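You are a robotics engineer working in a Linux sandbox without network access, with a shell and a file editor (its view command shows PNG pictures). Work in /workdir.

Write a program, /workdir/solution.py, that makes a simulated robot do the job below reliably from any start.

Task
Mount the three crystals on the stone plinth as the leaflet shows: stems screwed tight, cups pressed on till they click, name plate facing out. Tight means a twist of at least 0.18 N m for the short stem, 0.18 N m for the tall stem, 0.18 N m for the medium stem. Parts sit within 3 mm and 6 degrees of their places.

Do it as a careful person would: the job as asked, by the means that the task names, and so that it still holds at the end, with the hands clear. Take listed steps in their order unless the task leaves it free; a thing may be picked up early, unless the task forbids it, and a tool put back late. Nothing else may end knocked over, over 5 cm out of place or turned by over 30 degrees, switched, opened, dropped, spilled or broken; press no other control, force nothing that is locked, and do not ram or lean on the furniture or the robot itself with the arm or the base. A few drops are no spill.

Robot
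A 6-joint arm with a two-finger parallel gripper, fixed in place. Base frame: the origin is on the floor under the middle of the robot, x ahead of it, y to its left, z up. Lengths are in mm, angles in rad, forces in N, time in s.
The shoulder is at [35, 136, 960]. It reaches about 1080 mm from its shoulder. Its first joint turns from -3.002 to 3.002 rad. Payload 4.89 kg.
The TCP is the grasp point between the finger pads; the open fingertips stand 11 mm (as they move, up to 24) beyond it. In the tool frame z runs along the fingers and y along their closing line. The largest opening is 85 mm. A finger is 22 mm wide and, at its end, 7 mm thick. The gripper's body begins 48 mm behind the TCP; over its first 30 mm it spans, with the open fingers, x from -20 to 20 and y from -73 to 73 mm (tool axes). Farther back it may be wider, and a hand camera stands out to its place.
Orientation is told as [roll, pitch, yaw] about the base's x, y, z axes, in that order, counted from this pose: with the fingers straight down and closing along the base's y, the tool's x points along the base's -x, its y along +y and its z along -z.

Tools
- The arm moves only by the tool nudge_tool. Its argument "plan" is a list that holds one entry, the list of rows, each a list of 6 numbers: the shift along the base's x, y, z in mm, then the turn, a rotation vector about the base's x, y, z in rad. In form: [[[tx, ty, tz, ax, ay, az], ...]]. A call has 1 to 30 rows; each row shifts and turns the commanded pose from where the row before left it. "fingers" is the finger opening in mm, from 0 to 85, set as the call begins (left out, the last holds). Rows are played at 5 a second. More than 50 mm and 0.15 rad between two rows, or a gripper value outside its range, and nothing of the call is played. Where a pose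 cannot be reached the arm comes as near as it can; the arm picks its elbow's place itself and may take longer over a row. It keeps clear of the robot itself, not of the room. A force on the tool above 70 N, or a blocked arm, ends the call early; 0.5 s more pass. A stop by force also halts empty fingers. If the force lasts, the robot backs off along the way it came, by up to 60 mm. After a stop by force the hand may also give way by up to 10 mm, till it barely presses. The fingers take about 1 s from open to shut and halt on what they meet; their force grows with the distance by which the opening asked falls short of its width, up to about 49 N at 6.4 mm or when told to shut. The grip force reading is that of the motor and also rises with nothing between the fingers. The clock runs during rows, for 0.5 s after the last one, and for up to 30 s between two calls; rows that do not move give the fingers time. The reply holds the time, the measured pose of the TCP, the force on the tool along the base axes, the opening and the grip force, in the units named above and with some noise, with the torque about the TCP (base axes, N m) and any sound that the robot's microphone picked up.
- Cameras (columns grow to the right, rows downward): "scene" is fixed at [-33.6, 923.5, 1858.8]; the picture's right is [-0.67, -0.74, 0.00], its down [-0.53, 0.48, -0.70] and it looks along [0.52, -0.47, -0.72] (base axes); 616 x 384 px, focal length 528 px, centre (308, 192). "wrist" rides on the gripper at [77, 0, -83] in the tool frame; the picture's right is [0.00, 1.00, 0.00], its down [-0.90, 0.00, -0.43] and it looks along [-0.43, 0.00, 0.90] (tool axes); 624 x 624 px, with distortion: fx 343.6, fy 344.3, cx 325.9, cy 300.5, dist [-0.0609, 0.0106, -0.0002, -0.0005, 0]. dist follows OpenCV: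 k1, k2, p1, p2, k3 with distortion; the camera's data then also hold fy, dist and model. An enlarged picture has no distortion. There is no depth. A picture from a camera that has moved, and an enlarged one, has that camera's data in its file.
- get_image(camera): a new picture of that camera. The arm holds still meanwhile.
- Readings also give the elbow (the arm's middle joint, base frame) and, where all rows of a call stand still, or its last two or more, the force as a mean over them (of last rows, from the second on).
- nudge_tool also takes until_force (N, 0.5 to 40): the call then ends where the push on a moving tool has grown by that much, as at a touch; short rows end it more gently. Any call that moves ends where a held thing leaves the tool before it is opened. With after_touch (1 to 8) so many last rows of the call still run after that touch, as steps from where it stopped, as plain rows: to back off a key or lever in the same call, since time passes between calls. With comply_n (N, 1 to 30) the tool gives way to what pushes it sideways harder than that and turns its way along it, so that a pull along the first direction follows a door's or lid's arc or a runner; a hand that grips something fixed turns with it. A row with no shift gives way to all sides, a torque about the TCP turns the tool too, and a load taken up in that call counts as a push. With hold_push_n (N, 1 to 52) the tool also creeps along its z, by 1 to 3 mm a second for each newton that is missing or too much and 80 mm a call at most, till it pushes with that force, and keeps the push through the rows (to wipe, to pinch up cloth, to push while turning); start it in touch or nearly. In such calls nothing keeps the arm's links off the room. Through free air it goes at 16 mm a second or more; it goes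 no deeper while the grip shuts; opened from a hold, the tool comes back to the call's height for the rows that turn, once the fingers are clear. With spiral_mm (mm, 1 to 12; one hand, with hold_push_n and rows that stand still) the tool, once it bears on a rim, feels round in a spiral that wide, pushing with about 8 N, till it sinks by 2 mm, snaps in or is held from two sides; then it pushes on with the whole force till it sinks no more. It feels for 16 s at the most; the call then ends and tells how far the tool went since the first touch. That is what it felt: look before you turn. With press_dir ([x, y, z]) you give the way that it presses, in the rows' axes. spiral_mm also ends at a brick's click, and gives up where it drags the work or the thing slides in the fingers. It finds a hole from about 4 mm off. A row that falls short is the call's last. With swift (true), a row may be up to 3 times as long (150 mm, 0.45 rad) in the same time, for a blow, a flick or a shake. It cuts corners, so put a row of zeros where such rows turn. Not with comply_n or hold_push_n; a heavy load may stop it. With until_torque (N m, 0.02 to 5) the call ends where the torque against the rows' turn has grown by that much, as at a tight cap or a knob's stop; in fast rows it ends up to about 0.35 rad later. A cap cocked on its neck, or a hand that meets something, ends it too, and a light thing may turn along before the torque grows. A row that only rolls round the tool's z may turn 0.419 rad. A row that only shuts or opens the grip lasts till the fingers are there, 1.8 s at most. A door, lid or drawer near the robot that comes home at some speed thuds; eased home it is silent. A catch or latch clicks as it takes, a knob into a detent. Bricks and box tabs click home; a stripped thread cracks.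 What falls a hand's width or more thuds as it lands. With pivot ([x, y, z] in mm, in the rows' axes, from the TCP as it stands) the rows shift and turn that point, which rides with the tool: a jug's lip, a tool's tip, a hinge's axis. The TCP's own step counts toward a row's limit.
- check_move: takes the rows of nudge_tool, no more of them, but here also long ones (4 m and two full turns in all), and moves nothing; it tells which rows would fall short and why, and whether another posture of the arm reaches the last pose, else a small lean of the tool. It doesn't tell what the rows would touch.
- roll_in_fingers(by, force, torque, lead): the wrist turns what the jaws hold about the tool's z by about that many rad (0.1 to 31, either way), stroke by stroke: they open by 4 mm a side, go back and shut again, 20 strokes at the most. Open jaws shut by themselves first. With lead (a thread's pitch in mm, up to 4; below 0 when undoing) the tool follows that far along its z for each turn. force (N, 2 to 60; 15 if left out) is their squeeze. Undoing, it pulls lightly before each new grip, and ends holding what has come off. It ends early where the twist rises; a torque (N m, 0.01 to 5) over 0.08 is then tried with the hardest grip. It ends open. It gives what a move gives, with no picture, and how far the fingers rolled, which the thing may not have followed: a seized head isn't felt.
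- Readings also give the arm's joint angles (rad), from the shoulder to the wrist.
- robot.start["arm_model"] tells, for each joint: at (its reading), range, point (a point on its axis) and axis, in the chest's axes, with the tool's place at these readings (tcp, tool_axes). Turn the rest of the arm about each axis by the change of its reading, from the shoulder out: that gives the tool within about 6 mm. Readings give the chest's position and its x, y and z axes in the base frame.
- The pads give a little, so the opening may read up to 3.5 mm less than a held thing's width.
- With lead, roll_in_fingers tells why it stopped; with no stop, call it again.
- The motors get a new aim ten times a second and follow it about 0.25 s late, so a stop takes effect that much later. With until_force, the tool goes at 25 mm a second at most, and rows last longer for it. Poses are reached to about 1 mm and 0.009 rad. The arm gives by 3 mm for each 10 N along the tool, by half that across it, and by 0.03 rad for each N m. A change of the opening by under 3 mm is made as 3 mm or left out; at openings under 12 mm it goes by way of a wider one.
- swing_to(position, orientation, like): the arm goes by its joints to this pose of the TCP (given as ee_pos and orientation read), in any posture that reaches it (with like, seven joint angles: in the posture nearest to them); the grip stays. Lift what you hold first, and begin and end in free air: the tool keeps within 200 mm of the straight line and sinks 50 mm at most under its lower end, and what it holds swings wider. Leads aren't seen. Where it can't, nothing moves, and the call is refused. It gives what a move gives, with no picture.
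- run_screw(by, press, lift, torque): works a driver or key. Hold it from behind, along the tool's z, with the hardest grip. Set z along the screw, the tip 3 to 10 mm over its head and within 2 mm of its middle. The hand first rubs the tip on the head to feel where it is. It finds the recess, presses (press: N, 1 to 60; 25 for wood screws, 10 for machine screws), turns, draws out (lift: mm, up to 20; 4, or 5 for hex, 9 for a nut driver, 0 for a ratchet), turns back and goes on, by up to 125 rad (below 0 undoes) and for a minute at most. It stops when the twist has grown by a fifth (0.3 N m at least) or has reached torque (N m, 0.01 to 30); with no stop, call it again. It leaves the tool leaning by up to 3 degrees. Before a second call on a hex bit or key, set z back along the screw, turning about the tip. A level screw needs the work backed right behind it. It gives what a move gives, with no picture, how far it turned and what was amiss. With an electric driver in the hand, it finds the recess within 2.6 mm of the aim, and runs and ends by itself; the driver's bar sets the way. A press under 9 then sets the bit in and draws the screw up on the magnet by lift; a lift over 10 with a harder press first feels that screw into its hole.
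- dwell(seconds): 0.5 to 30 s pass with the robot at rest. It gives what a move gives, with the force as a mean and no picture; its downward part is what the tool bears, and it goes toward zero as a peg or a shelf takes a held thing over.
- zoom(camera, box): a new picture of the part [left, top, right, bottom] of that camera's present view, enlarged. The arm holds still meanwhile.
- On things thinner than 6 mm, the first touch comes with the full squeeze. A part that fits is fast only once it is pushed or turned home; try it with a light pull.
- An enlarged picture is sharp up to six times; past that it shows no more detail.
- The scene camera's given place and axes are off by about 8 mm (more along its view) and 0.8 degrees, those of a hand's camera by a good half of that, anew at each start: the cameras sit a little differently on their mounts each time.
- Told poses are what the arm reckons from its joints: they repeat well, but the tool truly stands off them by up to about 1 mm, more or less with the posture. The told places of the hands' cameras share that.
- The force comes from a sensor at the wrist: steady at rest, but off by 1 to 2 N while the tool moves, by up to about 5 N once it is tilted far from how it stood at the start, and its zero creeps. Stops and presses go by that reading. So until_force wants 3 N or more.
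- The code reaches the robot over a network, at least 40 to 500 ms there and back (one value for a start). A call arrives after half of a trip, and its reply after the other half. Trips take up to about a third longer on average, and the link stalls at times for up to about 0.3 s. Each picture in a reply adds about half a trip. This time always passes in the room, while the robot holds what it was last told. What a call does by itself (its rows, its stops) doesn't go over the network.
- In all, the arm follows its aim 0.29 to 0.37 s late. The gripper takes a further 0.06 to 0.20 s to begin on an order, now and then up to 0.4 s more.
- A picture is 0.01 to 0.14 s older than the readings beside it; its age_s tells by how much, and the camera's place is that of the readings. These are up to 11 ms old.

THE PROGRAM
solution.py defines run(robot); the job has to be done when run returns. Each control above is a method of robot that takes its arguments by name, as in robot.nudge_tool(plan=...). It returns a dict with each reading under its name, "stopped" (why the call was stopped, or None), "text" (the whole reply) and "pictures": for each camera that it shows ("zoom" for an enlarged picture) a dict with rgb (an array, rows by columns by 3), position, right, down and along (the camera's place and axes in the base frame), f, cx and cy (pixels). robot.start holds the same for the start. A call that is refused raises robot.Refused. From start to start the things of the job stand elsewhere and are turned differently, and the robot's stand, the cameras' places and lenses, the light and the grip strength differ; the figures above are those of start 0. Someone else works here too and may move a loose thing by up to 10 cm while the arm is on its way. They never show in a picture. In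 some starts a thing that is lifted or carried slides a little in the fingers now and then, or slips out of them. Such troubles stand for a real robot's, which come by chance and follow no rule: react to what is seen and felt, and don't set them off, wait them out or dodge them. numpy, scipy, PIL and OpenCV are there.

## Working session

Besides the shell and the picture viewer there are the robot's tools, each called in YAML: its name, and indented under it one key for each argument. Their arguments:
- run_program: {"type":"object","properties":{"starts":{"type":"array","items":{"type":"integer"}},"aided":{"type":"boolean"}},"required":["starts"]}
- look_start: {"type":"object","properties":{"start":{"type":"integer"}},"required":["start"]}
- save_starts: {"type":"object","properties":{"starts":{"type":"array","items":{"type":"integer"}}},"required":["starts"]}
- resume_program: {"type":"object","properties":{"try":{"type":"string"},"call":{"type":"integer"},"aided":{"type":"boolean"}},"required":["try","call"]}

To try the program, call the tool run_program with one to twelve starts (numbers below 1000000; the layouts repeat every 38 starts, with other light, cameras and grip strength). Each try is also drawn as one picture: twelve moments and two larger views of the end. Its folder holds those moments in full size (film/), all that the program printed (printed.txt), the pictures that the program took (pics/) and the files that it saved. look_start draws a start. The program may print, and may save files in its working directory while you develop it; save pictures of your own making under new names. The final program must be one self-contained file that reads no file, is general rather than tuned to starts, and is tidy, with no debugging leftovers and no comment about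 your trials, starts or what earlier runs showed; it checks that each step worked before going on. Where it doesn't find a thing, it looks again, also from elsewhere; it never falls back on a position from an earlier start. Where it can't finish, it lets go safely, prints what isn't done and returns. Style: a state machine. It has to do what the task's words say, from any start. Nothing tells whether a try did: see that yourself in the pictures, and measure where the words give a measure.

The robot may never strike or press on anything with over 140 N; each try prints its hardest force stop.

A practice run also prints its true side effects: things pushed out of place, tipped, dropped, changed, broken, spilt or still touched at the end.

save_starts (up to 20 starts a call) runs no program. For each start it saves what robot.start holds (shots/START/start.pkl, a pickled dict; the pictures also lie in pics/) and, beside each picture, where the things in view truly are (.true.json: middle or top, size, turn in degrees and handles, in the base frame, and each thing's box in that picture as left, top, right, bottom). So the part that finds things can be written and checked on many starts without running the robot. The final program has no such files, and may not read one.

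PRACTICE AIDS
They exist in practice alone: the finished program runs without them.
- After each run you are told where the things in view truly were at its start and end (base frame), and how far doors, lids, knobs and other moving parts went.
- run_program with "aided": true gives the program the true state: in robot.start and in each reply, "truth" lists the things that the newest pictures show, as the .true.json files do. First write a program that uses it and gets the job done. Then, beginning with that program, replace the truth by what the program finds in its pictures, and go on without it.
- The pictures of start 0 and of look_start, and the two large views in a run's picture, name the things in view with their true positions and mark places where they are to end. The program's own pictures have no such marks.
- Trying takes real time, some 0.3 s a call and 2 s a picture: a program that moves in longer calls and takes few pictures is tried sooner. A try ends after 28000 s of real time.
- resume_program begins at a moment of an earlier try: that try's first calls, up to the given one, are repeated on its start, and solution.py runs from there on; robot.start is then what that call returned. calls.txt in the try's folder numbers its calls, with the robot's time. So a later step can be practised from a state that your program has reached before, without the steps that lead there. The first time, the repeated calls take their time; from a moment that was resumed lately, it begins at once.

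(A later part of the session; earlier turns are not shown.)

```bash
cd /workdir && cat src/c_*.py src/d_*.py
```

```text
# ---------------------------------------------------------------- pictures

def ramp(value, zero, one):
    return np.clip((value - zero) / (one - zero), 0, 1)


def sample(image, uv):
    """Values of an image at the points uv (n x 2 or n x m x 2); 0 outside it."""
    grid = np.asarray(uv, np.float32).reshape(len(uv), -1, 2)
    return cv2.remap(image, grid, None, cv2.INTER_LINEAR).reshape(uv.shape[:-1] + image.shape[2:])


class Optics:
    """What is learnt about the hand camera: its offset on the mount and the bench's tint in it."""

    def __init__(self):
        self.offset = Pose()
        self.tint = np.zeros(2)


class View:
    """One picture without distortion, as log brightness and two log colour ratios."""

    BINS = 8

    def __init__(self, tones, free, told, focal, centre, optics):
        self.tones, self.free, self.told = tones, free, told
        self.focal, self.centre, self.optics = focal, np.array(centre), optics
        self.screens = None
        self._maps = {}

    @classmethod
    def of(cls, picture, optics, gap):
        r, g, b = cv2.split(np.log(cv2.GaussianBlur(np.float32(picture["rgb"]), (0, 0), 0.7) + 12))
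        tones = cv2.merge([(r + g + b) / 3, r - b, g - (r + b) / 2])
        axes = Rotation.from_matrix(np.column_stack([picture[k] for k in ("right", "down", "along")])).as_matrix()
        view = cls(tones, np.ones(r.shape, np.uint8), Pose(picture["position"], axes),
                   picture["f"], (picture["cx"] - 0.5, picture["cy"] - 0.5), optics)
        rim = round(view.focal * (0.02 if optics.offset.p.any() else 0.1))
        for hull in hand_hulls(gap):
            view.hide(view.tool.at(hull), rim)
        return view

    @property
    def camera(self):
        return self.told @ self.optics.offset

    @property
    def tool(self):
        return self.told @ CAMERA.inverse()

    def hide(self, corners, rim=1):
        """Leaves out what a convex body covers."""
        polygon = [cv2.convexHull(np.int32(np.clip(self.project(corners), -30000, 30000)))]
        cv2.fillPoly(self.free, polygon, 0)
        cv2.polylines(self.free, polygon, True, 0, rim)

    def project(self, points):
        q = self.camera.local(points)
        return q[..., :2] / np.maximum(q[..., 2:], 1.0) * self.focal + self.centre

    def sees(self, points):
        seen = sample(self.free, self.project(points)) > 0
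        return seen & ~self.screens.hide(points, self.camera.p) if self.screens else seen

    def grain(self, point):
        """Millimetres per pixel at a point."""
        return self.camera.local(point)[2] / self.focal

    def edges(self):
        """Per pixel: edge strength over the noise, and the edge normal's doubled angle as cosine and sine."""
        if "edges" not in self._maps:
            image = cv2.GaussianBlur(self.tones * np.float32([1.0, 1.2, 1.5]), (0, 0), 0.6)
            gx, gy = cv2.Scharr(image, -1, 1, 0, scale=1 / 32), cv2.Scharr(image, -1, 0, 1, scale=1 / 32)
            c, s = (gx * gx - gy * gy).sum(2), 2 * (gx * gy).sum(2)
            power = np.hypot(c, s) + 1e-12
            strength = np.sqrt(power)
            noise = 0.006 + 3 * np.median(strength[self.free > 0][::7])
            self._maps["edges"] = cv2.merge([strength / np.float32(noise), c / power, s / power])
        return self._maps["edges"]

    def colour(self, kind):
        """Per pixel, from 0 to 1: how well it has the colour of this kind of thing."""
        if kind not in self._maps:
            light, warm, green = cv2.split(cv2.GaussianBlur(self.tones, (0, 0), 0.8))
            warm, green = warm - self.optics.tint[0], green - self.optics.tint[1]
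            grey = ramp(np.abs(warm), 0.24, 0.12) * ramp(np.abs(green), 0.1, 0.05)
            glare = ramp(light, 5.3, 5.4)
            bench = light[(grey > 0.8) & (self.free > 0) & (glare == 0)]
            light = light - (np.median(bench) if len(bench) > 2000 else np.median(light))
            self._maps[kind] = np.float32({
                "bench": lambda: grey * ramp(light, 0.42, 0.3) * (1 - glare),
                "white": lambda: ramp(np.abs(warm), 0.35, 0.2) * ramp(np.abs(green), 0.1, 0.05) * ramp(light, 0, 0.25),
                "stone": lambda: ramp(warm, 0.75, 0.55) * ramp(light, 0, 0.25),
                "wood": lambda: ramp(warm, 0.3, 0.5),
                "brass": lambda: np.maximum(ramp(warm, 0.15, 0.45), np.maximum(glare, ramp(light, 0.45, 0.6))),
                "pink": lambda: ramp(green, -0.03, -0.08) * ramp(warm, 0.0, 0.08) * ramp(light, -0.6, -0.3),
                "violet": lambda: ramp(green, -0.08, -0.2) * ramp(warm, 0.15, 0.0),
                "black": lambda: ramp(light, -0.2, -0.6),
            }[kind]())
        return self._maps[kind]

    def plumb(self, level, grain):
        """The picture as a camera looking straight down would see it, grain mm per pixel at that level."""
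        key = "plumb", round(level), grain
        if key not in self._maps:
            camera = self.camera
            focal = (camera.p[2] - level) / grain
            rows, columns = self.free.shape
            to_ray = FINGERS_DOWN @ camera.R @ np.array([[1, 0, -self.centre[0]], [0, 1, -self.centre[1]],
                                                         [0, 0, self.focal]])
            rays = np.array([[0, 0, 1], [columns, 0, 1], [0, rows, 1], [columns, rows, 1]]) @ to_ray.T
            corners = focal * np.clip(rays[:, :2] / np.maximum(rays[:, 2:], 1e-3), -1.8, 1.8)
            centre, size = -corners.min(0), tuple(int(n) + 2 for n in np.ptp(corners, axis=0))
            warp = np.array([[focal, 0, centre[0]], [0, focal, centre[1]], [0, 0, 1]]) @ to_ray
            tones = cv2.GaussianBlur(self.tones, (0, 0), 0.35 * self.focal / focal)
            optics = Optics()
            optics.tint = self.optics.tint
            self._maps[key] = View(cv2.warpPerspective(tones, warp, size, borderMode=cv2.BORDER_REPLICATE),
                                   cv2.warpPerspective(self.free, warp, size, flags=cv2.INTER_NEAREST),
                                   Pose(camera.p, FINGERS_DOWN), focal, centre, optics)
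        return self._maps[key]

    def edge_votes(self):
        """For each edge direction, how well an edge of that direction is found near each pixel."""
        if "votes" not in self._maps:
            strength, c, s = cv2.split(self.edges())
            ridge = ramp(strength / (cv2.dilate(strength, np.ones((3, 3))) + 1e-6), 0.55, 0.85)
            sure = ridge * strength ** 2 / (strength ** 2 + 1)
            votes = []
            for a in np.arange(self.BINS) * 2 * np.pi / self.BINS:
                vote = np.float32(sure * ramp(c * np.cos(a) + s * np.sin(a), 0.45, 0.9))
                votes.append(cv2.GaussianBlur(cv2.dilate(vote, np.ones((3, 3))), (0, 0), 0.9))
            self._maps["votes"] = np.array(votes) - 0.7 * np.mean(votes, axis=0)
        return self._maps["votes"]


def best_views(views, points, count):
    """Up to count views that show most of the points, from directions as different as possible."""
    middle = np.mean(points, axis=0)
    shares = [view.sees(points).mean() for view in views]
    left = [(view, share, unit(view.camera.p - middle)) for view, share in zip(views, shares) if share > 0.4]
    chosen = []

    def worth(entry):
        view, share, ray = entry
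        apart = min([angle_between(ray, other[2]) for other in chosen], default=0.5)
        return share ** 2 * ray[2] / np.sqrt(view.grain(middle)) * (0.05 + min(apart, 0.5))

    while left and len(chosen) < count:
        chosen.append(left.pop(int(np.argmax([worth(entry) for entry in left]))))
    return [entry[0] for entry in chosen]


# ---------------------------------------------------------------- fitting outlines

class Trace:
    """The edges that one view shows within reach (mm) of each point of a thing's outline."""

    def __init__(self, view, shape, pose, reach):
        camera = view.camera
        outline = shape.outline(pose.local(camera.p))
        outline = outline[view.sees(pose.at(outline[:, :3]))]
        self.view, self.count = view, len(outline)
        if not self.count:
            return
        self.points = pose.at(outline[:, :3])
        across = np.cross(unit(self.points - camera.p), outline[:, 3:6] @ pose.R.T)
        self.weights = outline[:, 6] * np.linalg.norm(across, axis=1)
        self.normals = unit(across)
        self.grain = view.grain(self.points.mean(0))
        step = max(0.7 * self.grain, reach / 24)
        steps = step * np.arange(-int(reach / step) - 2, int(reach / step) + 3)
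        uv = view.project(self.points)
        per_mm = view.project(self.points + self.normals) - uv
        strength, c, s = np.moveaxis(sample(view.edges(), uv[:, None] + steps[:, None] * per_mm[:, None]), 2, 0)
        seen = self.normals @ camera.R
        angle = 2 * np.arctan2(seen[:, 1:2], seen[:, :1])
        aligned = ramp(c * np.cos(angle) + s * np.sin(angle), 0.55, 0.93)[:, 1:-1]
        before, here, after = strength[:, :-2], strength[:, 1:-1], strength[:, 2:]
        peak = (here > before) & (here >= after)
        self.sure = peak * aligned * here ** 2 / (here ** 2 + 1)
        self.pull = self.sure * np.sqrt(np.minimum(here, 9.0))
        self.offsets = steps[1:-1] + peak * step * 0.5 * (before - after) / np.minimum(before - 2 * here + after, -1e-6)

    def _near(self, moved, spread):
        return np.exp(-0.5 * ((self.offsets - moved) / max(spread, 0.8 * self.grain)) ** 2)

    def targets(self, moved, spread):
        """Where the edges draw each point along its normal, and how firmly."""
        pull = self.pull * self._near(moved[:, None], spread)
        total = pull.sum(1) + 1e-9
        firm = self.weights * total / (total + 0.3) / max(spread, 0.8 * self.grain) ** 2
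        return (pull * self.offsets).sum(1) / total, firm

    def found(self, spread):
        return self.weights @ (self.sure * self._near(0.0, spread)).max(1)

    def lever(self, about):
        """Motion of the points along their normals per shift and per turn about a point."""
        return np.hstack([self.normals, np.cross(self.points - about, self.normals)])


def apart(shape, a, b):
    """How far any part of a thing moves from one pose to the other."""
    return np.linalg.norm(a.at(shape.patch) - b.at(shape.patch), axis=1).max()


def traces(views, shape, pose, reach):
    return [trace for trace in (Trace(view, shape, pose, reach) for view in views) if trace.count > 5]


def solve(found, levers, spread, give):
    """The small motion that lays the outlines on the edges; give is how far each unknown may go."""
    step = np.zeros(len(give))
    for _ in range(4):
        matrix, vector = np.diag(1 / (np.square(give) + 1e-14)), np.zeros(len(give))
        for trace, lever in zip(found, levers):
            target, firm = trace.targets(lever @ step, spread)
            matrix += 0.1 * lever.T @ (firm[:, None] * lever)
            vector += 0.1 * lever.T @ (firm * target)
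        step = np.linalg.solve(matrix, vector)
    return step


LEVEL = (5, 5, 0, 0, 0, 0.2)
UPRIGHT = (5, 5, 5, 0, 0, 0.2)
FREE = (5, 5, 5, 0.15, 0.15, 0.15)


def fit(shape, pose, views, give, spreads=(2.5, 1.5, 0.9, 0.5, 0.3), axes=np.eye(3)):
    """Refines a thing's pose; give holds the freedom of its shifts and turns along the axes."""
    basis = np.kron(np.eye(2), axes)
    for spread in spreads:
        middle = pose.at(shape.patch.mean(0))
        found = traces(views, shape, pose, 3 * spread)
        step = basis @ solve(found, [trace.lever(middle) @ basis for trace in found], spread, give)
        pose = pose.turned(turn(step[3:]), middle).shifted(step[:3])
    return pose


def calibrate(optics, plinth, views):
    """Fits the plinth's pose and the camera's offset on its mount together."""
    for spread in (6, 5, 4, 3, 2, 1.5, 1, 0.7, 0.5, 0.5, 0.4):
        found = traces(views, SHAPES["plinth"], plinth, 3 * spread)
        levers = [np.hstack([t.lever(plinth.p), -t.lever(t.view.camera.p) @ np.kron(np.eye(2), t.view.camera.R)])
                  for t in found]
        step = solve(found, levers, spread, (8, 8, 2, 0, 0, 0.1, 4, 4, 4, 0.008, 0.008, 0.008))
        plinth = plinth.turned(turn(step[3:6]), plinth.p).shifted(step[:3])
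        optics.offset = optics.offset @ Pose(step[6:9], turn(step[9:]))
    return plinth


def likeness(shape, pose, views, spread=0.6, least=1.0):
    """From 0 to 1: how much of the outline shows there, in the right colour and in at least so many views."""
    found = traces(views, shape, pose, 3 * spread)
    if not found:
        return 0.0
    edge = sum(trace.found(spread) for trace in found) / (sum(trace.weights.sum() for trace in found) + 3)
    patch = pose.at(shape.patch)
    tones = np.concatenate([sample(t.view.colour(shape.colour), t.view.project(patch))[t.view.sees(patch)]
                            for t in found])
    return float(edge * ramp(tones.sum() / (len(tones) + 1e-6), 0.15, 0.7) * min(1.0, len(tones) / len(patch) / least))


def sweep(shape, views, spots, attitudes, grain, keep, count=4, allowed=lambda pose: True):
    """Tries the thing at all spots (n x 3) in all attitudes (poses relative to a spot); the best poses."""
    scores = np.zeros((len(attitudes), len(spots)), np.float32)
    size = np.abs(shape.patch - shape.patch.mean(0)).max()
    tiles = np.unique(np.floor(spots[:, :2] / (70 * grain)), axis=0, return_inverse=True)[1].ravel()
    for tile in np.unique(tiles):
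        members = np.flatnonzero(tiles == tile)
        middle = spots[members].mean(0)
        around = np.vstack([spots[members][::1 + len(members) // 20] + size * d for d in (X, -X, Y, -Y)])
        votes, seen = np.zeros((2, len(attitudes), len(members)))
        for view in best_views(views, around, count):
            view = view.plumb(middle[2], grain)
            eye, (rows, columns) = view.camera.p, view.free.shape
            table, tone = view.edge_votes() * view.free, view.colour(shape.colour) * view.free
            for k, attitude in enumerate(attitudes):
                pose = attitude.shifted(middle)
                outline = shape.outline(pose.local(eye))
                outline = outline[::1 + len(outline) // 70]
                points, patch = pose.at(outline[:, :3]), pose.at(shape.patch[::1 + len(shape.patch) // 14])
                uv = view.project(points)
                along = view.project(points + outline[:, 3:6] @ pose.R.T) - uv
                weights = outline[:, 6] * np.linalg.norm(along, axis=1)
                bins = np.rint(np.arctan2(along[:, 0], -along[:, 1]) / np.pi * view.BINS).astype(int) % view.BINS
                shifts = np.rint((spots[members] - middle)[:, :2] * [-1, 1] / view.grain(patch.mean(0))).astype(int)
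                pixels = np.rint(np.vstack([uv, view.project(patch)])).astype(int)
                u = np.clip(shifts[:, :1] + pixels[:, 0], 0, columns - 1)
                index = np.clip(shifts[:, 1:] + pixels[:, 1], 0, rows - 1) * columns + u
                edge = table.take(index[:, :len(uv)] + bins * rows * columns) @ (weights / weights.sum())
                shown = view.free.take(index[:, len(uv):]).mean(1)
                votes[k] += edge * ramp(tone.take(index[:, len(uv):]).mean(1) / (shown + 1e-6), 0.1, 0.8)
                seen[k] += shown
        scores[:, members] = votes / (seen + 0.3)
    best, tried = [], []
    column = 0 if isinstance(shape, Flat) else 2
    while len(best) < keep and len(tried) < 6 * keep and scores.size and scores.max() > 0.08:
        k, n = np.unravel_index(np.argmax(scores), scores.shape)
        pose = attitudes[k].shifted(spots[n])
        tried.append(n)
        best += [pose] * int(allowed(pose))
        away = np.linalg.norm(spots - spots[n], axis=1) / grain
        alike = [other.R[:, column] @ pose.R[:, column] > 0.9 for other in attitudes]
        scores[np.ix_(alike, away < 6)] = 0
        if np.sum(away[tried] < 14) >= 3:
            scores[:, away < 14] = 0
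    return best


# ---------------------------------------------------------------- the bench and what is on it

def solid_distances(points, frames, solids):
    """Signed distance of each point to each solid; frames holds the axes of each solid."""
    q = np.abs((points - solids[:, None, :3]) @ frames).swapaxes(0, 1)
    is_round = solids[:, 6] > 0
    q[:, is_round, 0] = np.hypot(q[:, is_round, 0], q[:, is_round, 1])
    q[:, is_round, 1] = 0
    q -= solids[:, 3:6]
    return np.linalg.norm(np.maximum(q, 0), axis=2) + np.minimum(q.max(2), 0)


def distances_to(name, pose, points):
    return solid_distances(pose.local(points), np.eye(3), SHAPES[name].solids).min(1)


def shared(name, pose, other, there):
    """The share of the smaller of two things that lies inside the other."""
    if np.linalg.norm(pose.at(SHAPES[name].middle) - there.at(SHAPES[other].middle)) > SHAPES[name].size + SHAPES[other].size:
        return 0.0
    return max(np.mean(distances_to(other, there, pose.at(SHAPES[name].patch)) < 0.5),
               np.mean(distances_to(name, pose, there.at(SHAPES[other].patch)) < 0.5))


def mosaic(views, points, kind):
    """Mean of a colour's map over the views at a grid of points, and how many views see each."""
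    seen = np.array([view.sees(points) for view in views])
    values = np.array([sample(view.colour(kind), view.project(points)) for view in views])
    return (values * seen).sum(0) / np.maximum(seen.sum(0), 1), seen.sum(0)


def grid(frame, xs, ys):
    x, y = np.meshgrid(xs, ys, indexing="ij")
    return frame.at(np.stack([x, y, np.zeros(x.shape)], axis=2))


class Bench:
    """The bench top: a frame whose x leads away from the robot, and its bounds in that frame."""

    def __init__(self, frame, low, high):
        self.frame, self.low, self.high = frame, np.array(low), np.array(high)

    @classmethod
    def seen_in(cls, views, optics, near):
        """Learns the tint of the grey top and finds its sides."""
        steps = np.arange(-1300, 1300, 5.0)
        frame = level_pose((near[0], near[1], BENCH_HEIGHT), 0)
        points = grid(frame, steps, steps)
        inner = points[180:-180, 180:-180]
        tones = np.vstack([sample(view.tones, view.project(inner))[view.sees(inner)] for view in views])
        counts, borders = np.histogram(tones[:, 1], 45, (-0.45, 0.45))
        common = borders[np.argmax(ndimage.gaussian_filter1d(counts, 1.5))] + 0.01
        optics.tint = np.median(tones[np.abs(tones[:, 1] - common) < 0.06, 1:], axis=0)
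        labels, _ = ndimage.label(ndimage.binary_opening(mosaic(views, points, "bench")[0] > 0.6, iterations=2))
        sizes = np.bincount(labels.ravel())[1:]
        if not len(sizes) or sizes.max() < 6000:
            raise Trouble("the bench is not in view")
        top = labels == 1 + sizes.argmax()
        rim = points[top & ~ndimage.binary_erosion(top)]

        def straightness(yaw):
            return np.square(np.unique(np.floor(rim @ heading(yaw) / 8), return_counts=True)[1]).sum()

        frame = level_pose(frame.p, max(yaw_of(near) + np.arange(-1.3, 1.3, 0.004), key=straightness))
        low, high = np.percentile(frame.local(points[top])[:, :2], [0.3, 99.7], axis=0)
        return cls(frame, low - 12, high + 12)

    @property
    def level(self):
        return self.frame.p[2]

    def inset(self, points):
        """How far points lie inside the bench's sides."""
        q = self.frame.local(points)[..., :2]
        return np.minimum(q - self.low, self.high - q).min(-1)

    def solids(self):
        """The top, and walls taken to stand behind it and at its ends."""
        (x, y), (hx, hy) = (self.high + self.low) / 2, (self.high - self.low) / 2
        return np.array([box(hx + 10, hy, -100, 0, x, y), box(100, 3000, -700, 2000, x + hx + 100, y),
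                         box(3000, 100, -700, 2000, x, y - hy - 100), box(3000, 100, -700, 2000, x, y + hy + 100)])


class Obstacles:
    """Solids in the base frame, from groups (pose, solids)."""

    def __init__(self, groups):
        self.frames = np.concatenate([np.tile(pose.R, (len(solids), 1, 1)) for pose, solids in groups])
        self.solids = np.vstack([np.column_stack([pose.at(solids[:, :3]), solids[:, 3:]]) for pose, solids in groups])

    def distances(self, points, enough):
        middle = points.mean(0, keepdims=True)
        spread = np.linalg.norm(points - middle, axis=1).max()
        near = solid_distances(middle, self.frames, self.solids)[0] < spread + enough
        return solid_distances(points, self.frames[near], self.solids[near]).min(1, initial=enough)

    def gap(self, *bodies, enough=40.0):
        """The least gap to any of the bodies' balls."""
        for balls in bodies:
            enough = min(enough, np.min(self.distances(balls[:, :3], enough + balls[:, 3].max()) - balls[:, 3]))
        return enough

    def hide(self, points, eye):
        """Which points cannot be seen from the eye."""
        rays = points[:, None] + unit(eye - points)[:, None] * np.linspace(2.0, 8.0, 10)[:, None] ** 2
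        return (self.distances(rays.reshape(-1, 3), 0.0) < -0.5).reshape(len(points), -1).any(1)


class Scene:
    """Where things are believed to be, and how far a body stays from them."""

    def __init__(self):
        self.bench = None
        self.poses = {}
        self.mounted = []
        self.clutter = np.zeros((0, 7))

    @contextlib.contextmanager
    def supposing(self, poses):
        """Lets things stand elsewhere for a while, to plan ahead."""
        real = self.poses
        self.poses = real | poses
        try:
            yield
        finally:
            self.poses = real

    def seats(self, name):
        """The poses in which a part is rightly mounted."""
        count = {"name plate": 1, "step plate": 2}.get(name, 24)
        return [self.poses["plinth"] @ level_pose(SEATS[name], 2 * np.pi * k / count) for k in range(count)]

    def misfit(self, name, pose):
        """How far a part there is from its seat: sideways, upward and in angle."""
        there = self.poses["plinth"].inverse() @ pose
        x, y, z = there.p - SEATS[name]
        yaw = {"name plate": yaw_of(there.R[:, 0]), "step plate": wrapped(yaw_of(there.R[:, 0]), np.pi)}.get(name, 0.0)
        return np.hypot(x, y), z, np.hypot(angle_between(there.axis, Z), yaw)

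    def move_plinth(self, pose, riders=()):
        """Notes where the plinth is; what is mounted on it has gone along."""
        change = pose @ self.poses["plinth"].inverse()
        for name in {"plinth", *self.mounted, *riders}:
            self.place(name, change @ self.poses[name])

    def mark(self, point):
        """Notes that something unnamed reaches up to this point."""
        x, y, z = self.bench.frame.local(point)
        self.clutter = np.vstack([self.clutter, box(15, 15, 0, max(z, 5.0), x, y)])

    def place(self, name, pose):
        """Notes where a thing is; it is no longer part of the unnamed clutter."""
        self.poses[name] = pose
        if len(self.clutter):
            feet = self.bench.frame.at(self.clutter[:, :3] * [1, 1, 0])
            top = pose.at(skin_balls(SHAPES[name])[:, :3])[:, 2].max() - self.bench.level
            self.clutter = self.clutter[distances_to(name, pose, feet + 10 * Z)
                                        > np.where(2 * self.clutter[:, 2] > top + 45, 14, 34)]

    def sight(self, point, eye):
        """How freely the line of sight to a point passes the things round it, up to 15 mm."""
        along = point + np.arange(30, 200, 12.0)[:, None] * unit(eye - point)
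        return min([15.0] + [distances_to(name, pose, along).min() for name, pose in self.poses.items()
                             if 12 < np.linalg.norm(pose.at(SHAPES[name].middle) - point) < SHAPES[name].size + 150])

    def ground(self, points, rim=0.0):
        """How high above the bench the top lies that is under points, or within rim of them."""
        heights = np.zeros(np.shape(points)[:-1])
        for name in TOPS.keys() & self.poses.keys():
            over = np.all(np.abs(self.poses[name].local(points)[..., :2]) < SHAPES[name].solids[0, 3:5] + rim, axis=-1)
            heights = np.maximum(heights, over * TOPS[name])
        return heights

    def free_round(self, points, ignored, heights=(5, 22)):
        """How far the nearest thing is from each of some places, at these heights above the bench."""
        gaps = []
        for height in heights:
            there = points * [1, 1, 0] + (self.bench.level + height) * Z
            gaps += [distances_to(name, pose, there) for name, pose in self.poses.items() if name != ignored]
            gaps.append(solid_distances(self.bench.frame.local(there), np.eye(3), self.clutter).min(1, initial=999) - 15)
        return np.min(gaps, axis=0)

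    def overlap(self, name, pose):
        """The largest share of a thing, were it there, that would lie inside another."""
        return max((shared(name, pose, other, there) for other, there in self.poses.items() if other != name), default=0)

    def could_rest(self, name, pose):
        """Whether a thing there would be borne by something and sunk into nothing."""
        gap = self.obstacles((name,)).gap(moved_balls(pose, skin_balls(SHAPES[name])))
        return -6 < gap < 3 and self.overlap(name, pose) < 0.12

    def obstacles(self, ignore=()):
        groups = [(pose, SHAPES[name].solids) for name, pose in self.poses.items() if name not in ignore]
        if self.bench:
            groups += [(self.bench.frame, self.bench.solids()), (self.bench.frame, self.clutter)]
        if "leaflet" not in self.poses:
            groups.append((Pose(), np.array([box(3000, 3000, 0, BENCH_HEIGHT + 280)])))
        return Obstacles(groups)

    def screens(self, *ignore):
        """The known things, which may hide one another from a camera."""
        return Obstacles([(self.bench.frame, self.clutter[:0])]
                         + [(pose, SHAPES[name].solids) for name, pose in self.poses.items() if name not in ignore])
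```

```bash
cd /workdir && cat src/e_*.py src/h_*.py
```

```text
# ---------------------------------------------------------------- moving the arm

def steps_between(a, b, stride, swing):
    """Poses on the straight way from a to b, without a."""
    shift, spin = b.p - a.p, turn_vector(b.R @ a.R.T)
    n = int(max(np.linalg.norm(shift) / stride, np.linalg.norm(spin) / swing)) + 1
    return [Pose(a.p + shift * k / n, turn(spin * k / n) @ a.R) for k in range(1, n + 1)]


class Arm:
    """The robot's controls, with the commanded pose tracked and paths kept clear of the scene."""

    def __init__(self, robot, scene):
        self.robot, self.scene = robot, scene
        self.kinematics = Kinematics(robot.start)
        self.lens = robot.start["pictures"]["wrist"]
        self.optics = Optics()
        self.held = None
        self.in_hand = None
        self.heard = ""
        self._read(robot.start)
        self.aim = self.tool

    def _read(self, reply):
        self.tool = Pose(reply["ee_pos"], Rotation.from_euler("xyz", reply["orientation"]).as_matrix() @ FINGERS_DOWN)
        self.gap = float(np.clip(reply["finger_gap"], 0, 85))
        self.force = np.array(reply.get("mean force") or reply["contact_force"])
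        self.moment = np.array(reply["moment"])

    def call(self, control, **arguments):
        try:
            reply = getattr(self.robot, control)(**arguments)
        except self.robot.Refused as refusal:
            self.aim = self.tool
            raise Trouble(f"{control} was refused: {refusal}") from refusal
        self.heard += " ".join(row for row in reply["text"].splitlines() if row.startswith("heard"))
        if "ee_pos" in reply:
            self._read(reply)
            if reply["stopped"] or "hold_push_n" in arguments:
                self.aim = self.tool
            if self.held and ("left the tool" in (reply["stopped"] or "") or self.gap < 0.8):
                name, self.held = self.held, None
                del self.scene.poses[name]
                raise Lost(f"the {name} left the fingers", self.tool.p)
        return reply

    def play(self, poses, rest=0, **options):
        """Runs through the poses and rests some rows. Tells why it stopped early, or None."""
        poses = list(poses)
        poses += [poses[-1] if poses else self.aim] * rest
        for first in range(0, len(poses), 30):
            rows = []
            for pose in poses[first:first + 30]:
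                rows.append([*map(float, pose.p - self.aim.p), *map(float, turn_vector(pose.R @ self.aim.R.T))])
                self.aim = pose
            stopped = self.call("nudge_tool", plan=[rows], **options)["stopped"]
            if stopped:
                return stopped
        return None

    def straight(self, goal, stride=20.0, swing=0.1, **options):
        return self.play(steps_between(self.aim, goal, stride, swing), **options)

    def fingers(self, opening, rest=1):
        self.play([], rest, fingers=float(np.clip(opening, 0, 85)))

    def settle(self, goal, point=(0, 0, 20), within=0.35):
        """In free air, trims the aim until a point of the tool frame is where the goal has it."""
        for attempt in range(5):
            spin = turn_vector(goal.R @ self.tool.R.T)
            spin = 0.7 * spin if attempt < 2 and np.linalg.norm(spin) > 0.008 else np.zeros(3)
            shift = goal.at(point) - Pose(self.tool.p, turn(spin) @ self.tool.R).at(point)
            if not spin.any() and np.linalg.norm(shift * [1, 1, 0.5]) < within:
                break
            if np.linalg.norm(shift) > 15:
                raise Trouble("the arm did not get where it was sent")
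            self.play([Pose(self.aim.p + 0.8 * shift, turn(spin) @ self.aim.R)], rest=1)
        self.aim = goal

    def wrist(self, pose=None):
        q = self.kinematics.joints(pose or self.aim)
        if q is None:
            raise Trouble("a pose is out of reach")
        return self.kinematics.wrist_angles(q)

    def load(self):
        """Balls in the tool frame for the held thing, if any."""
        return moved_balls(self.in_hand, skin_balls(SHAPES[self.held])) if self.held else None

    def bodies(self, tool, gap, load=None, spare=1.0):
        """Balls for the fingers, the hand, the arm and a load (tool frame); None if out of easy reach."""
        q = self.kinematics.easy_joints(tool, spare)
        if q is None:
            return None
        hand = moved_balls(tool, hand_balls(gap))
        fine = hand[:, 3] < 6
        return [hand[fine], hand[~fine], self.kinematics.link_balls(q)] + ([] if load is None else [moved_balls(tool, load)])

    def room(self, obstacles, tool, gap, load=None, spare=1.0, enough=40.0):
        bodies = self.bodies(tool, gap, load, spare)
        return -np.inf if bodies is None else obstacles.gap(*bodies, enough=enough)

    def _within_reach(self, point, wrist):
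        inward = -unit((point - self.kinematics.base) * [1, 1, 0])
        for back in range(0, 300, 8):
            pose = self.kinematics.posed(point + back * inward, wrist)
            if self.kinematics.easy_joints(pose, 0.5) is not None:
                break
        return pose

    def route(self, goal, gap):
        """The lowest clear way to the goal: up, across and down."""
        first, last = self.wrist(), self.wrist(goal)
        obstacles = self.scene.obstacles((self.held,))
        load = self.load()
        stride, swing, margin = (25, 0.1, 12) if self.held else (42, 0.12, 25)

        def room(pose):
            return self.room(obstacles, pose, gap, load, 0.2, margin)

        def leg(a, b, from_wrist, to_wrist):
            turning = np.linalg.norm(to_wrist - from_wrist) + abs(wrapped(yaw_of(b) - yaw_of(a)))
            n = int(max(np.linalg.norm(b - a) / stride, turning / swing)) + 1
            return [self._within_reach(a + t * (b - a), from_wrist + t * (to_wrist - from_wrist))
                    for t in np.arange(1, n + 1) / n]

        leaving, arriving = (min(room(pose), margin / 3) - 1.0 for pose in (self.aim, goal))
        low, high = sorted((self.aim.p[2], goal.p[2]))
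        for level in [*np.arange(low, high, 40), *np.arange(high, high + 330, 15)]:
            a, b = (np.append(pose.p[:2], max(level, pose.p[2])) for pose in (self.aim, goal))
            up, across, down = leg(self.aim.p, a, first, first), leg(a, b, first, last), leg(b, goal.p, last, last)
            if (all(room(pose) >= margin for pose in [across[-1], up[-1], *across])
                    and all(room(pose) >= leaving for pose in up) and all(room(pose) >= arriving for pose in down)):
                way = [self.aim]
                for pose in up + across + down[:-1] + [goal]:
                    if np.linalg.norm(pose.at(100 * np.eye(3)) - way[-1].at(100 * np.eye(3))) > 0.05:
                        way += steps_between(way[-1], pose, 49, 0.148)
                return way[1:]
        raise Trouble("there is no clear way")

    def travel(self, goal, opening=None):
        """Goes to the goal through free air. Empty fingers take the opening as soon as there is room for it."""
        change = not self.held and opening is not None and abs(opening - self.gap) > 1
        early = change and (opening < self.gap or self.room(self.scene.obstacles(), self.aim, opening, spare=0) > 15)
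        options = {"fingers": float(opening)} if early else {}
        stopped = self.play(self.route(goal, max(self.gap, opening) if early else self.gap), rest=1, **options)
        if stopped or np.linalg.norm(self.tool.p - goal.p) > 12:
            self.aim = self.tool
            raise Trouble(f"the arm was held up on its way ({stopped})")
        if change and abs(opening - self.gap) > 1.5:
            self.fingers(opening)

    def back_off(self):
        """Rises out of any touch, as far as the arm reaches and nothing is above."""
        obstacles = self.scene.obstacles((self.held,))
        if self.room(obstacles, self.aim, self.gap, self.load(), spare=0) < 12:
            self.straight(self._within_reach(self.aim.p + 25 * Z, self.wrist()), stride=5.0, until_force=20.0)

    def picture(self, box):
        reply = self.call("zoom", camera="wrist", box=[int(v) for v in box])
        return View.of(reply["pictures"]["zoom"], self.optics, self.gap)

    def close_up(self, point, radius):
        """An enlarged picture of what lies within radius of a point."""
        x, y, depth = (self.tool @ CAMERA @ self.optics.offset).local(point)
        size = len(self.lens["rgb"])
        half = np.clip(self.lens["f"] * radius / max(depth, 1), size / 12, size / 2)
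        u, v = np.clip(self.lens["f"] * np.array([x, y]) / max(depth, 1) + [self.lens["cx"], self.lens["cy"]],
                       half, size - half)
        return self.picture([u - half, v - half, u + half, v + half])

    def look_past(self, point, radius):
        """A close-up without what the held thing covers."""
        view = self.close_up(point, radius)
        if self.held:
            view.hide(self.tool.at(self.load()[:, :3]), round(0.03 * view.focal))
        return view

    def viewpoint(self, point, wrist, distance):
        """The tool pose that has the point in the free part of the picture, or None if it is not safe."""
        pose = self.kinematics.posed(point, wrist, CAMERA.p + distance * unit(np.array([-0.15, 0, 1])))
        return pose if self.room(self.scene.obstacles((self.held,)), pose, 85, self.load()) > 28 else None


# ---------------------------------------------------------------- handling the parts

# How far above its seat a part first meets what takes it.
ENTRY = {"step plate": 15.0, "name plate": 8.0, "rose quartz ball": 8.0, "amethyst point": 18.0, "selenite tower": 7.0}
ENTRY |= dict.fromkeys(STEMS, 10.0) | dict.fromkeys(CUPS, PIN_LENGTH)
LEAD, STROKE = 1.25, 2.1  # the studs' pitch, and how far the hand turns a stem in one go
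TIGHT = 0.32  # N m: the 0.18 asked for, with a margin for the sensor's noise


def clicked(heard):
    return "snap" in heard or "click" in heard


def centred(name, in_hand):
    """A thing's pose in the tool frame once the fingers have squared it and pushed it to their middle."""
    pinch = in_hand.local(15 * Z)
    if name in WAISTS:
        about, swing = in_hand.at(pinch * Z), turn_onto(in_hand.axis, in_hand.axis * [1, 0, 1])
    else:
        about, swing = in_hand.at(pinch * [1, 0, 1]), turn_onto(in_hand.R[:, 1], in_hand.R[:, 1] * Y)
    return in_hand.turned(swing, about).shifted(-about * Y)


class Fitter:
    """Takes things, sets them down and fits them."""

    def __init__(self, arm, scene):
        self.arm, self.scene = arm, scene
        self.pictured = None  # the held thing's pose in the tool frame, as the camera shows it
        self.clarity = 0.0  # its likeness when the fingers had just shut

    def take(self, move):
        """Goes to a thing, sees that it is still there and shuts the fingers on it."""
        arm, name = self.arm, move.name
        shape, pose = SHAPES[name], self.scene.poses[name]
        tool = pose @ move.grip.hand
        ready = tool.shifted(-APPROACH * tool.axis)
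        arm.travel(ready, move.opening)
        view = arm.close_up(pose.at(shape.middle), shape.size + 20)
        view.screens = self.scene.screens(name)
        seen = fit(shape, pose, [view], LEVEL)
        shift = np.linalg.norm(seen.at(shape.middle) - pose.at(shape.middle))
        print("LAST LOOK", name, round(shift, 1), round(likeness(shape, seen, [view], least=0.3), 2), dev_err(name, pose))  # DEV
        if shift > 3 or likeness(shape, seen, [view], least=0.3) < POSSIBLE:
            raise Trouble(f"the {name} is no longer where it was")
        arm.settle(ready, within=0.6)
        arm.straight(tool, stride=5.0, until_force=9.0)
        if (tool.p - arm.tool.p) @ tool.axis > 2.5:
            arm.straight(ready)
            raise Trouble(f"the fingers met something on their way to the {name}")
        arm.fingers(0)
        arm.fingers(0)
        if not -4.5 < arm.gap - move.grip.width < 3.5 or arm.gap < 0.8:
            self.let_go(max(move.opening, arm.gap + 4))
            raise Trouble(f"the fingers did not close on the {name}")
        arm.held, arm.in_hand = name, centred(name, arm.tool.inverse() @ pose)
        self.clarity, self.pictured = self.picture_hold(arm.in_hand)
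        if self.clarity > SURE and apart(shape, self.pictured, arm.in_hand) > 3:
            arm.in_hand = centred(name, self.pictured)

    def picture_hold(self, guess):
        """Likeness and pose in the tool frame of the held thing, which may have slid or swung from the guess."""
        arm = self.arm
        shape, pose = SHAPES[arm.held], arm.tool @ guess
        views = [arm.close_up(pose.at(shape.middle), shape.size + 15)]
        pinch, closing = arm.tool.at(15 * Z), arm.tool.R[:, 1]
        down = unit(closing[2] * closing - Z)
        swings = (0,) if isinstance(shape, Ball) else np.array([0, -1, 1, -2, 2]) * min(0.2, 8 / shape.size)
        found = []
        for drop, swing in itertools.product((0, 5, 10, -5), swings):
            start = pose.turned(turn(swing * closing), pinch).shifted(drop * down)
            seen = fit(shape, start, views, (3, 1, 5, 0, 0.15 * (len(swings) > 1), 0), axes=arm.tool.R)
            found.append((likeness(shape, seen, views, 0.5, 0.3), seen))
        score, seen = max(found, key=lambda entry: entry[0] - 0.03 * min(apart(shape, entry[1], pose), 3))
        d = arm.tool.inverse() @ seen  # DEV
        print("HOLD", arm.held, round(score, 2), (d.p - guess.p).round(1), turn_vector(d.R @ guess.R.T)[1].round(3), "held:", dev_err(arm.held, arm.tool @ arm.in_hand), "seen:", dev_err(arm.held, seen))  # DEV
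        return score, arm.tool.inverse() @ seen

    def check_hold(self):
        """Follows the held thing if it has slid in the fingers; tells how far that was."""
        arm = self.arm
        score, seen = self.picture_hold(self.pictured)
        if score < 0.55 * self.clarity:
            raise Trouble(f"the {arm.held} has shifted in the fingers")
        slid = apart(SHAPES[arm.held], seen, self.pictured)
        if slid > 1.0:
            arm.in_hand = centred(arm.held, seen @ self.pictured.inverse() @ arm.in_hand)
            self.pictured = seen
        return slid

    def lift(self):
        arm = self.arm
        rest = arm.aim
        if arm.straight(rest.shifted(24 * Z), stride=5.0, until_force=16.0):
            arm.straight(rest)
            name = arm.held
            self.let_go(arm.gap + 6)
            raise Trouble(f"the {name} is held down")

    def let_go(self, opening):
        """Opens the fingers and draws them off what they held."""
        arm = self.arm
        if arm.held:
            self.scene.place(arm.held, arm.tool @ arm.in_hand)
        arm.held = None
        arm.fingers(opening)
        arm.straight(arm.aim.shifted(-APPROACH * arm.aim.axis), stride=9.0)

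    def hover(self, goal, height):
        """Brings the held thing exactly above the goal, from nearby."""
        arm = self.arm
        over = (goal @ arm.in_hand.inverse()).shifted(height * Z)
        arm.straight(over, stride=5.0, swing=0.05, rest=1)
        arm.settle(over, arm.in_hand.p)

    def above(self, goal):
        return (self.arm.tool @ self.arm.in_hand).p[2] - goal.p[2]

    def lower(self, goal, force=4.0):
        """Lowers the held thing till it bears on something; tells how far above the goal that is."""
        arm = self.arm
        arm.straight(arm.aim.shifted(-(self.above(goal) + 6) * Z), stride=1.5, until_force=force)
        print("LOWERED", arm.held, round(self.above(goal), 1))  # DEV
        return self.above(goal)

    def feel_in(self, push):
        """Feels round for the way in and pushes the held thing down it."""
        self.arm.play([], 10, hold_push_n=push, spiral_mm=3.5, press_dir=[0, 0, -1])

    def insert(self, goal):
        """Lowers the held part onto or into what takes it."""
        name = self.arm.held
        self.hover(goal, ENTRY[name] + 5)
        left = self.lower(goal, 6.0 if name == "step plate" else 4.0)
        if left < -3.5:
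            raise Trouble(f"nothing took the {name}")
        inside = 7.5 if name in STEMS else min(ENTRY[name] / 2, 4.5)
        if left > inside and name not in (*CUPS, "rose quartz ball"):
            self.feel_in(8.0)
            print("FELT", name, round(self.above(goal), 1))  # DEV
            if self.above(goal) > inside:
                raise Trouble(f"the {name} did not go in")

    def press(self):
        """Presses the held cup onto its pin and lets go. Tells whether it clicked."""
        arm = self.arm
        arm.heard = ""
        for _ in range(2):
            if not clicked(arm.heard):
                self.feel_in(50.0)
        left = self.above(self.scene.seats(arm.held)[0])
        print("PRESSED", arm.held, round(left, 1), arm.heard)  # DEV
        if left > ENTRY[arm.held] - 2 and not clicked(arm.heard):
            raise Trouble(f"the {arm.held} did not go on")
        self.let_go(arm.gap + 16)
        return clicked(arm.heard)

    def free_swing(self, centre, sense):
        """How far the hand can turn one way round the stem that it holds."""
        arm = self.arm
        obstacles = self.scene.obstacles((arm.held,))
        for angle in np.arange(0.1, STROKE + 0.35, 0.1):
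            pose = arm.aim.turned(turn(sense * angle * Z), centre)
            if min(arm.room(obstacles, pose.shifted(-sunk * Z), arm.gap + RELEASE, spare=0.4) for sunk in (0, 5)) < 0:
                break
        return angle - 0.1

    def twist(self, centre):
        """The torque on the hand about an upright axis, in N m."""
        arm = self.arm
        return (arm.moment + np.cross(arm.tool.p - centre, arm.force) / 1000)[2]

    def tighten(self, centre, slack):
        """With the hardest grip, turns on in small steps. Tells whether the twist rose to tight."""
        arm = self.arm
        arm.fingers(0)
        for _ in range(14):
            arm.play([arm.aim.turned(turn(-0.015 * Z), centre)], rest=2)
            if self.twist(centre) - slack >= TIGHT:
                return True
        return False

    def screw(self):
        """Turns the held stem down its stud, stroke by stroke, and lets go. Tells whether it came tight."""
        arm = self.arm
        name, home, width, stem = arm.held, arm.aim, arm.gap, arm.tool @ arm.in_hand
        ahead = self.free_swing(stem.p, -1) - 0.2
        behind = min(self.free_swing(stem.p, 1), STROKE - ahead)
        if ahead + behind < 0.3:
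            raise Trouble(f"there is no room to turn the {name}")
        seat = self.scene.seats(name)[0]
        travel = np.clip(self.above(seat), 0, 5)
        self.scene.place(name, seat)
        arm.held = None
        first, turned, drift, slack, tight = 0.0, 0.0, np.zeros(3), self.twist(stem.p), False

        def at(angle, total):
            return home.turned(turn(-angle * Z), stem.p).shifted(drift - min(LEAD * total / (2 * np.pi), travel) * Z)

        while turned < 50:
            loose = arm.force
            arm.fingers(width - 2)
            closing = arm.tool.R[:, 1] * [1, 1, 0]
            drift += 0.1 * np.clip((arm.force - loose) @ closing, -8, 8) * closing
            angles = np.linspace(first, ahead, int(abs(ahead - first) / 0.075) + 2)[1:]
            stopped = arm.play([at(a, turned + a - first) for a in angles], until_torque=0.09)
            last = -turn_vector(arm.tool.R @ home.R.T)[2]
            turned += max(last - first, 0.2)
            tight = bool(stopped or self.twist(stem.p) - slack > 0.12) and self.tighten(stem.p + drift, slack)
            if tight:
                break
            arm.fingers(width + RELEASE)
            first, last = -behind, -turn_vector(arm.aim.R @ home.R.T)[2]
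            arm.play([at(a, turned) for a in np.linspace(last, first, int(abs(last - first) / 0.28) + 2)[1:]], 2, swift=True)
            slack = self.twist(stem.p)
        print("SCREWED", name, tight, round(turned, 1), round(ahead, 1), round(behind, 1), drift.round(1), round(self.twist(stem.p) - slack, 2))  # DEV
        self.let_go(width + RELEASE)
        return tight
```

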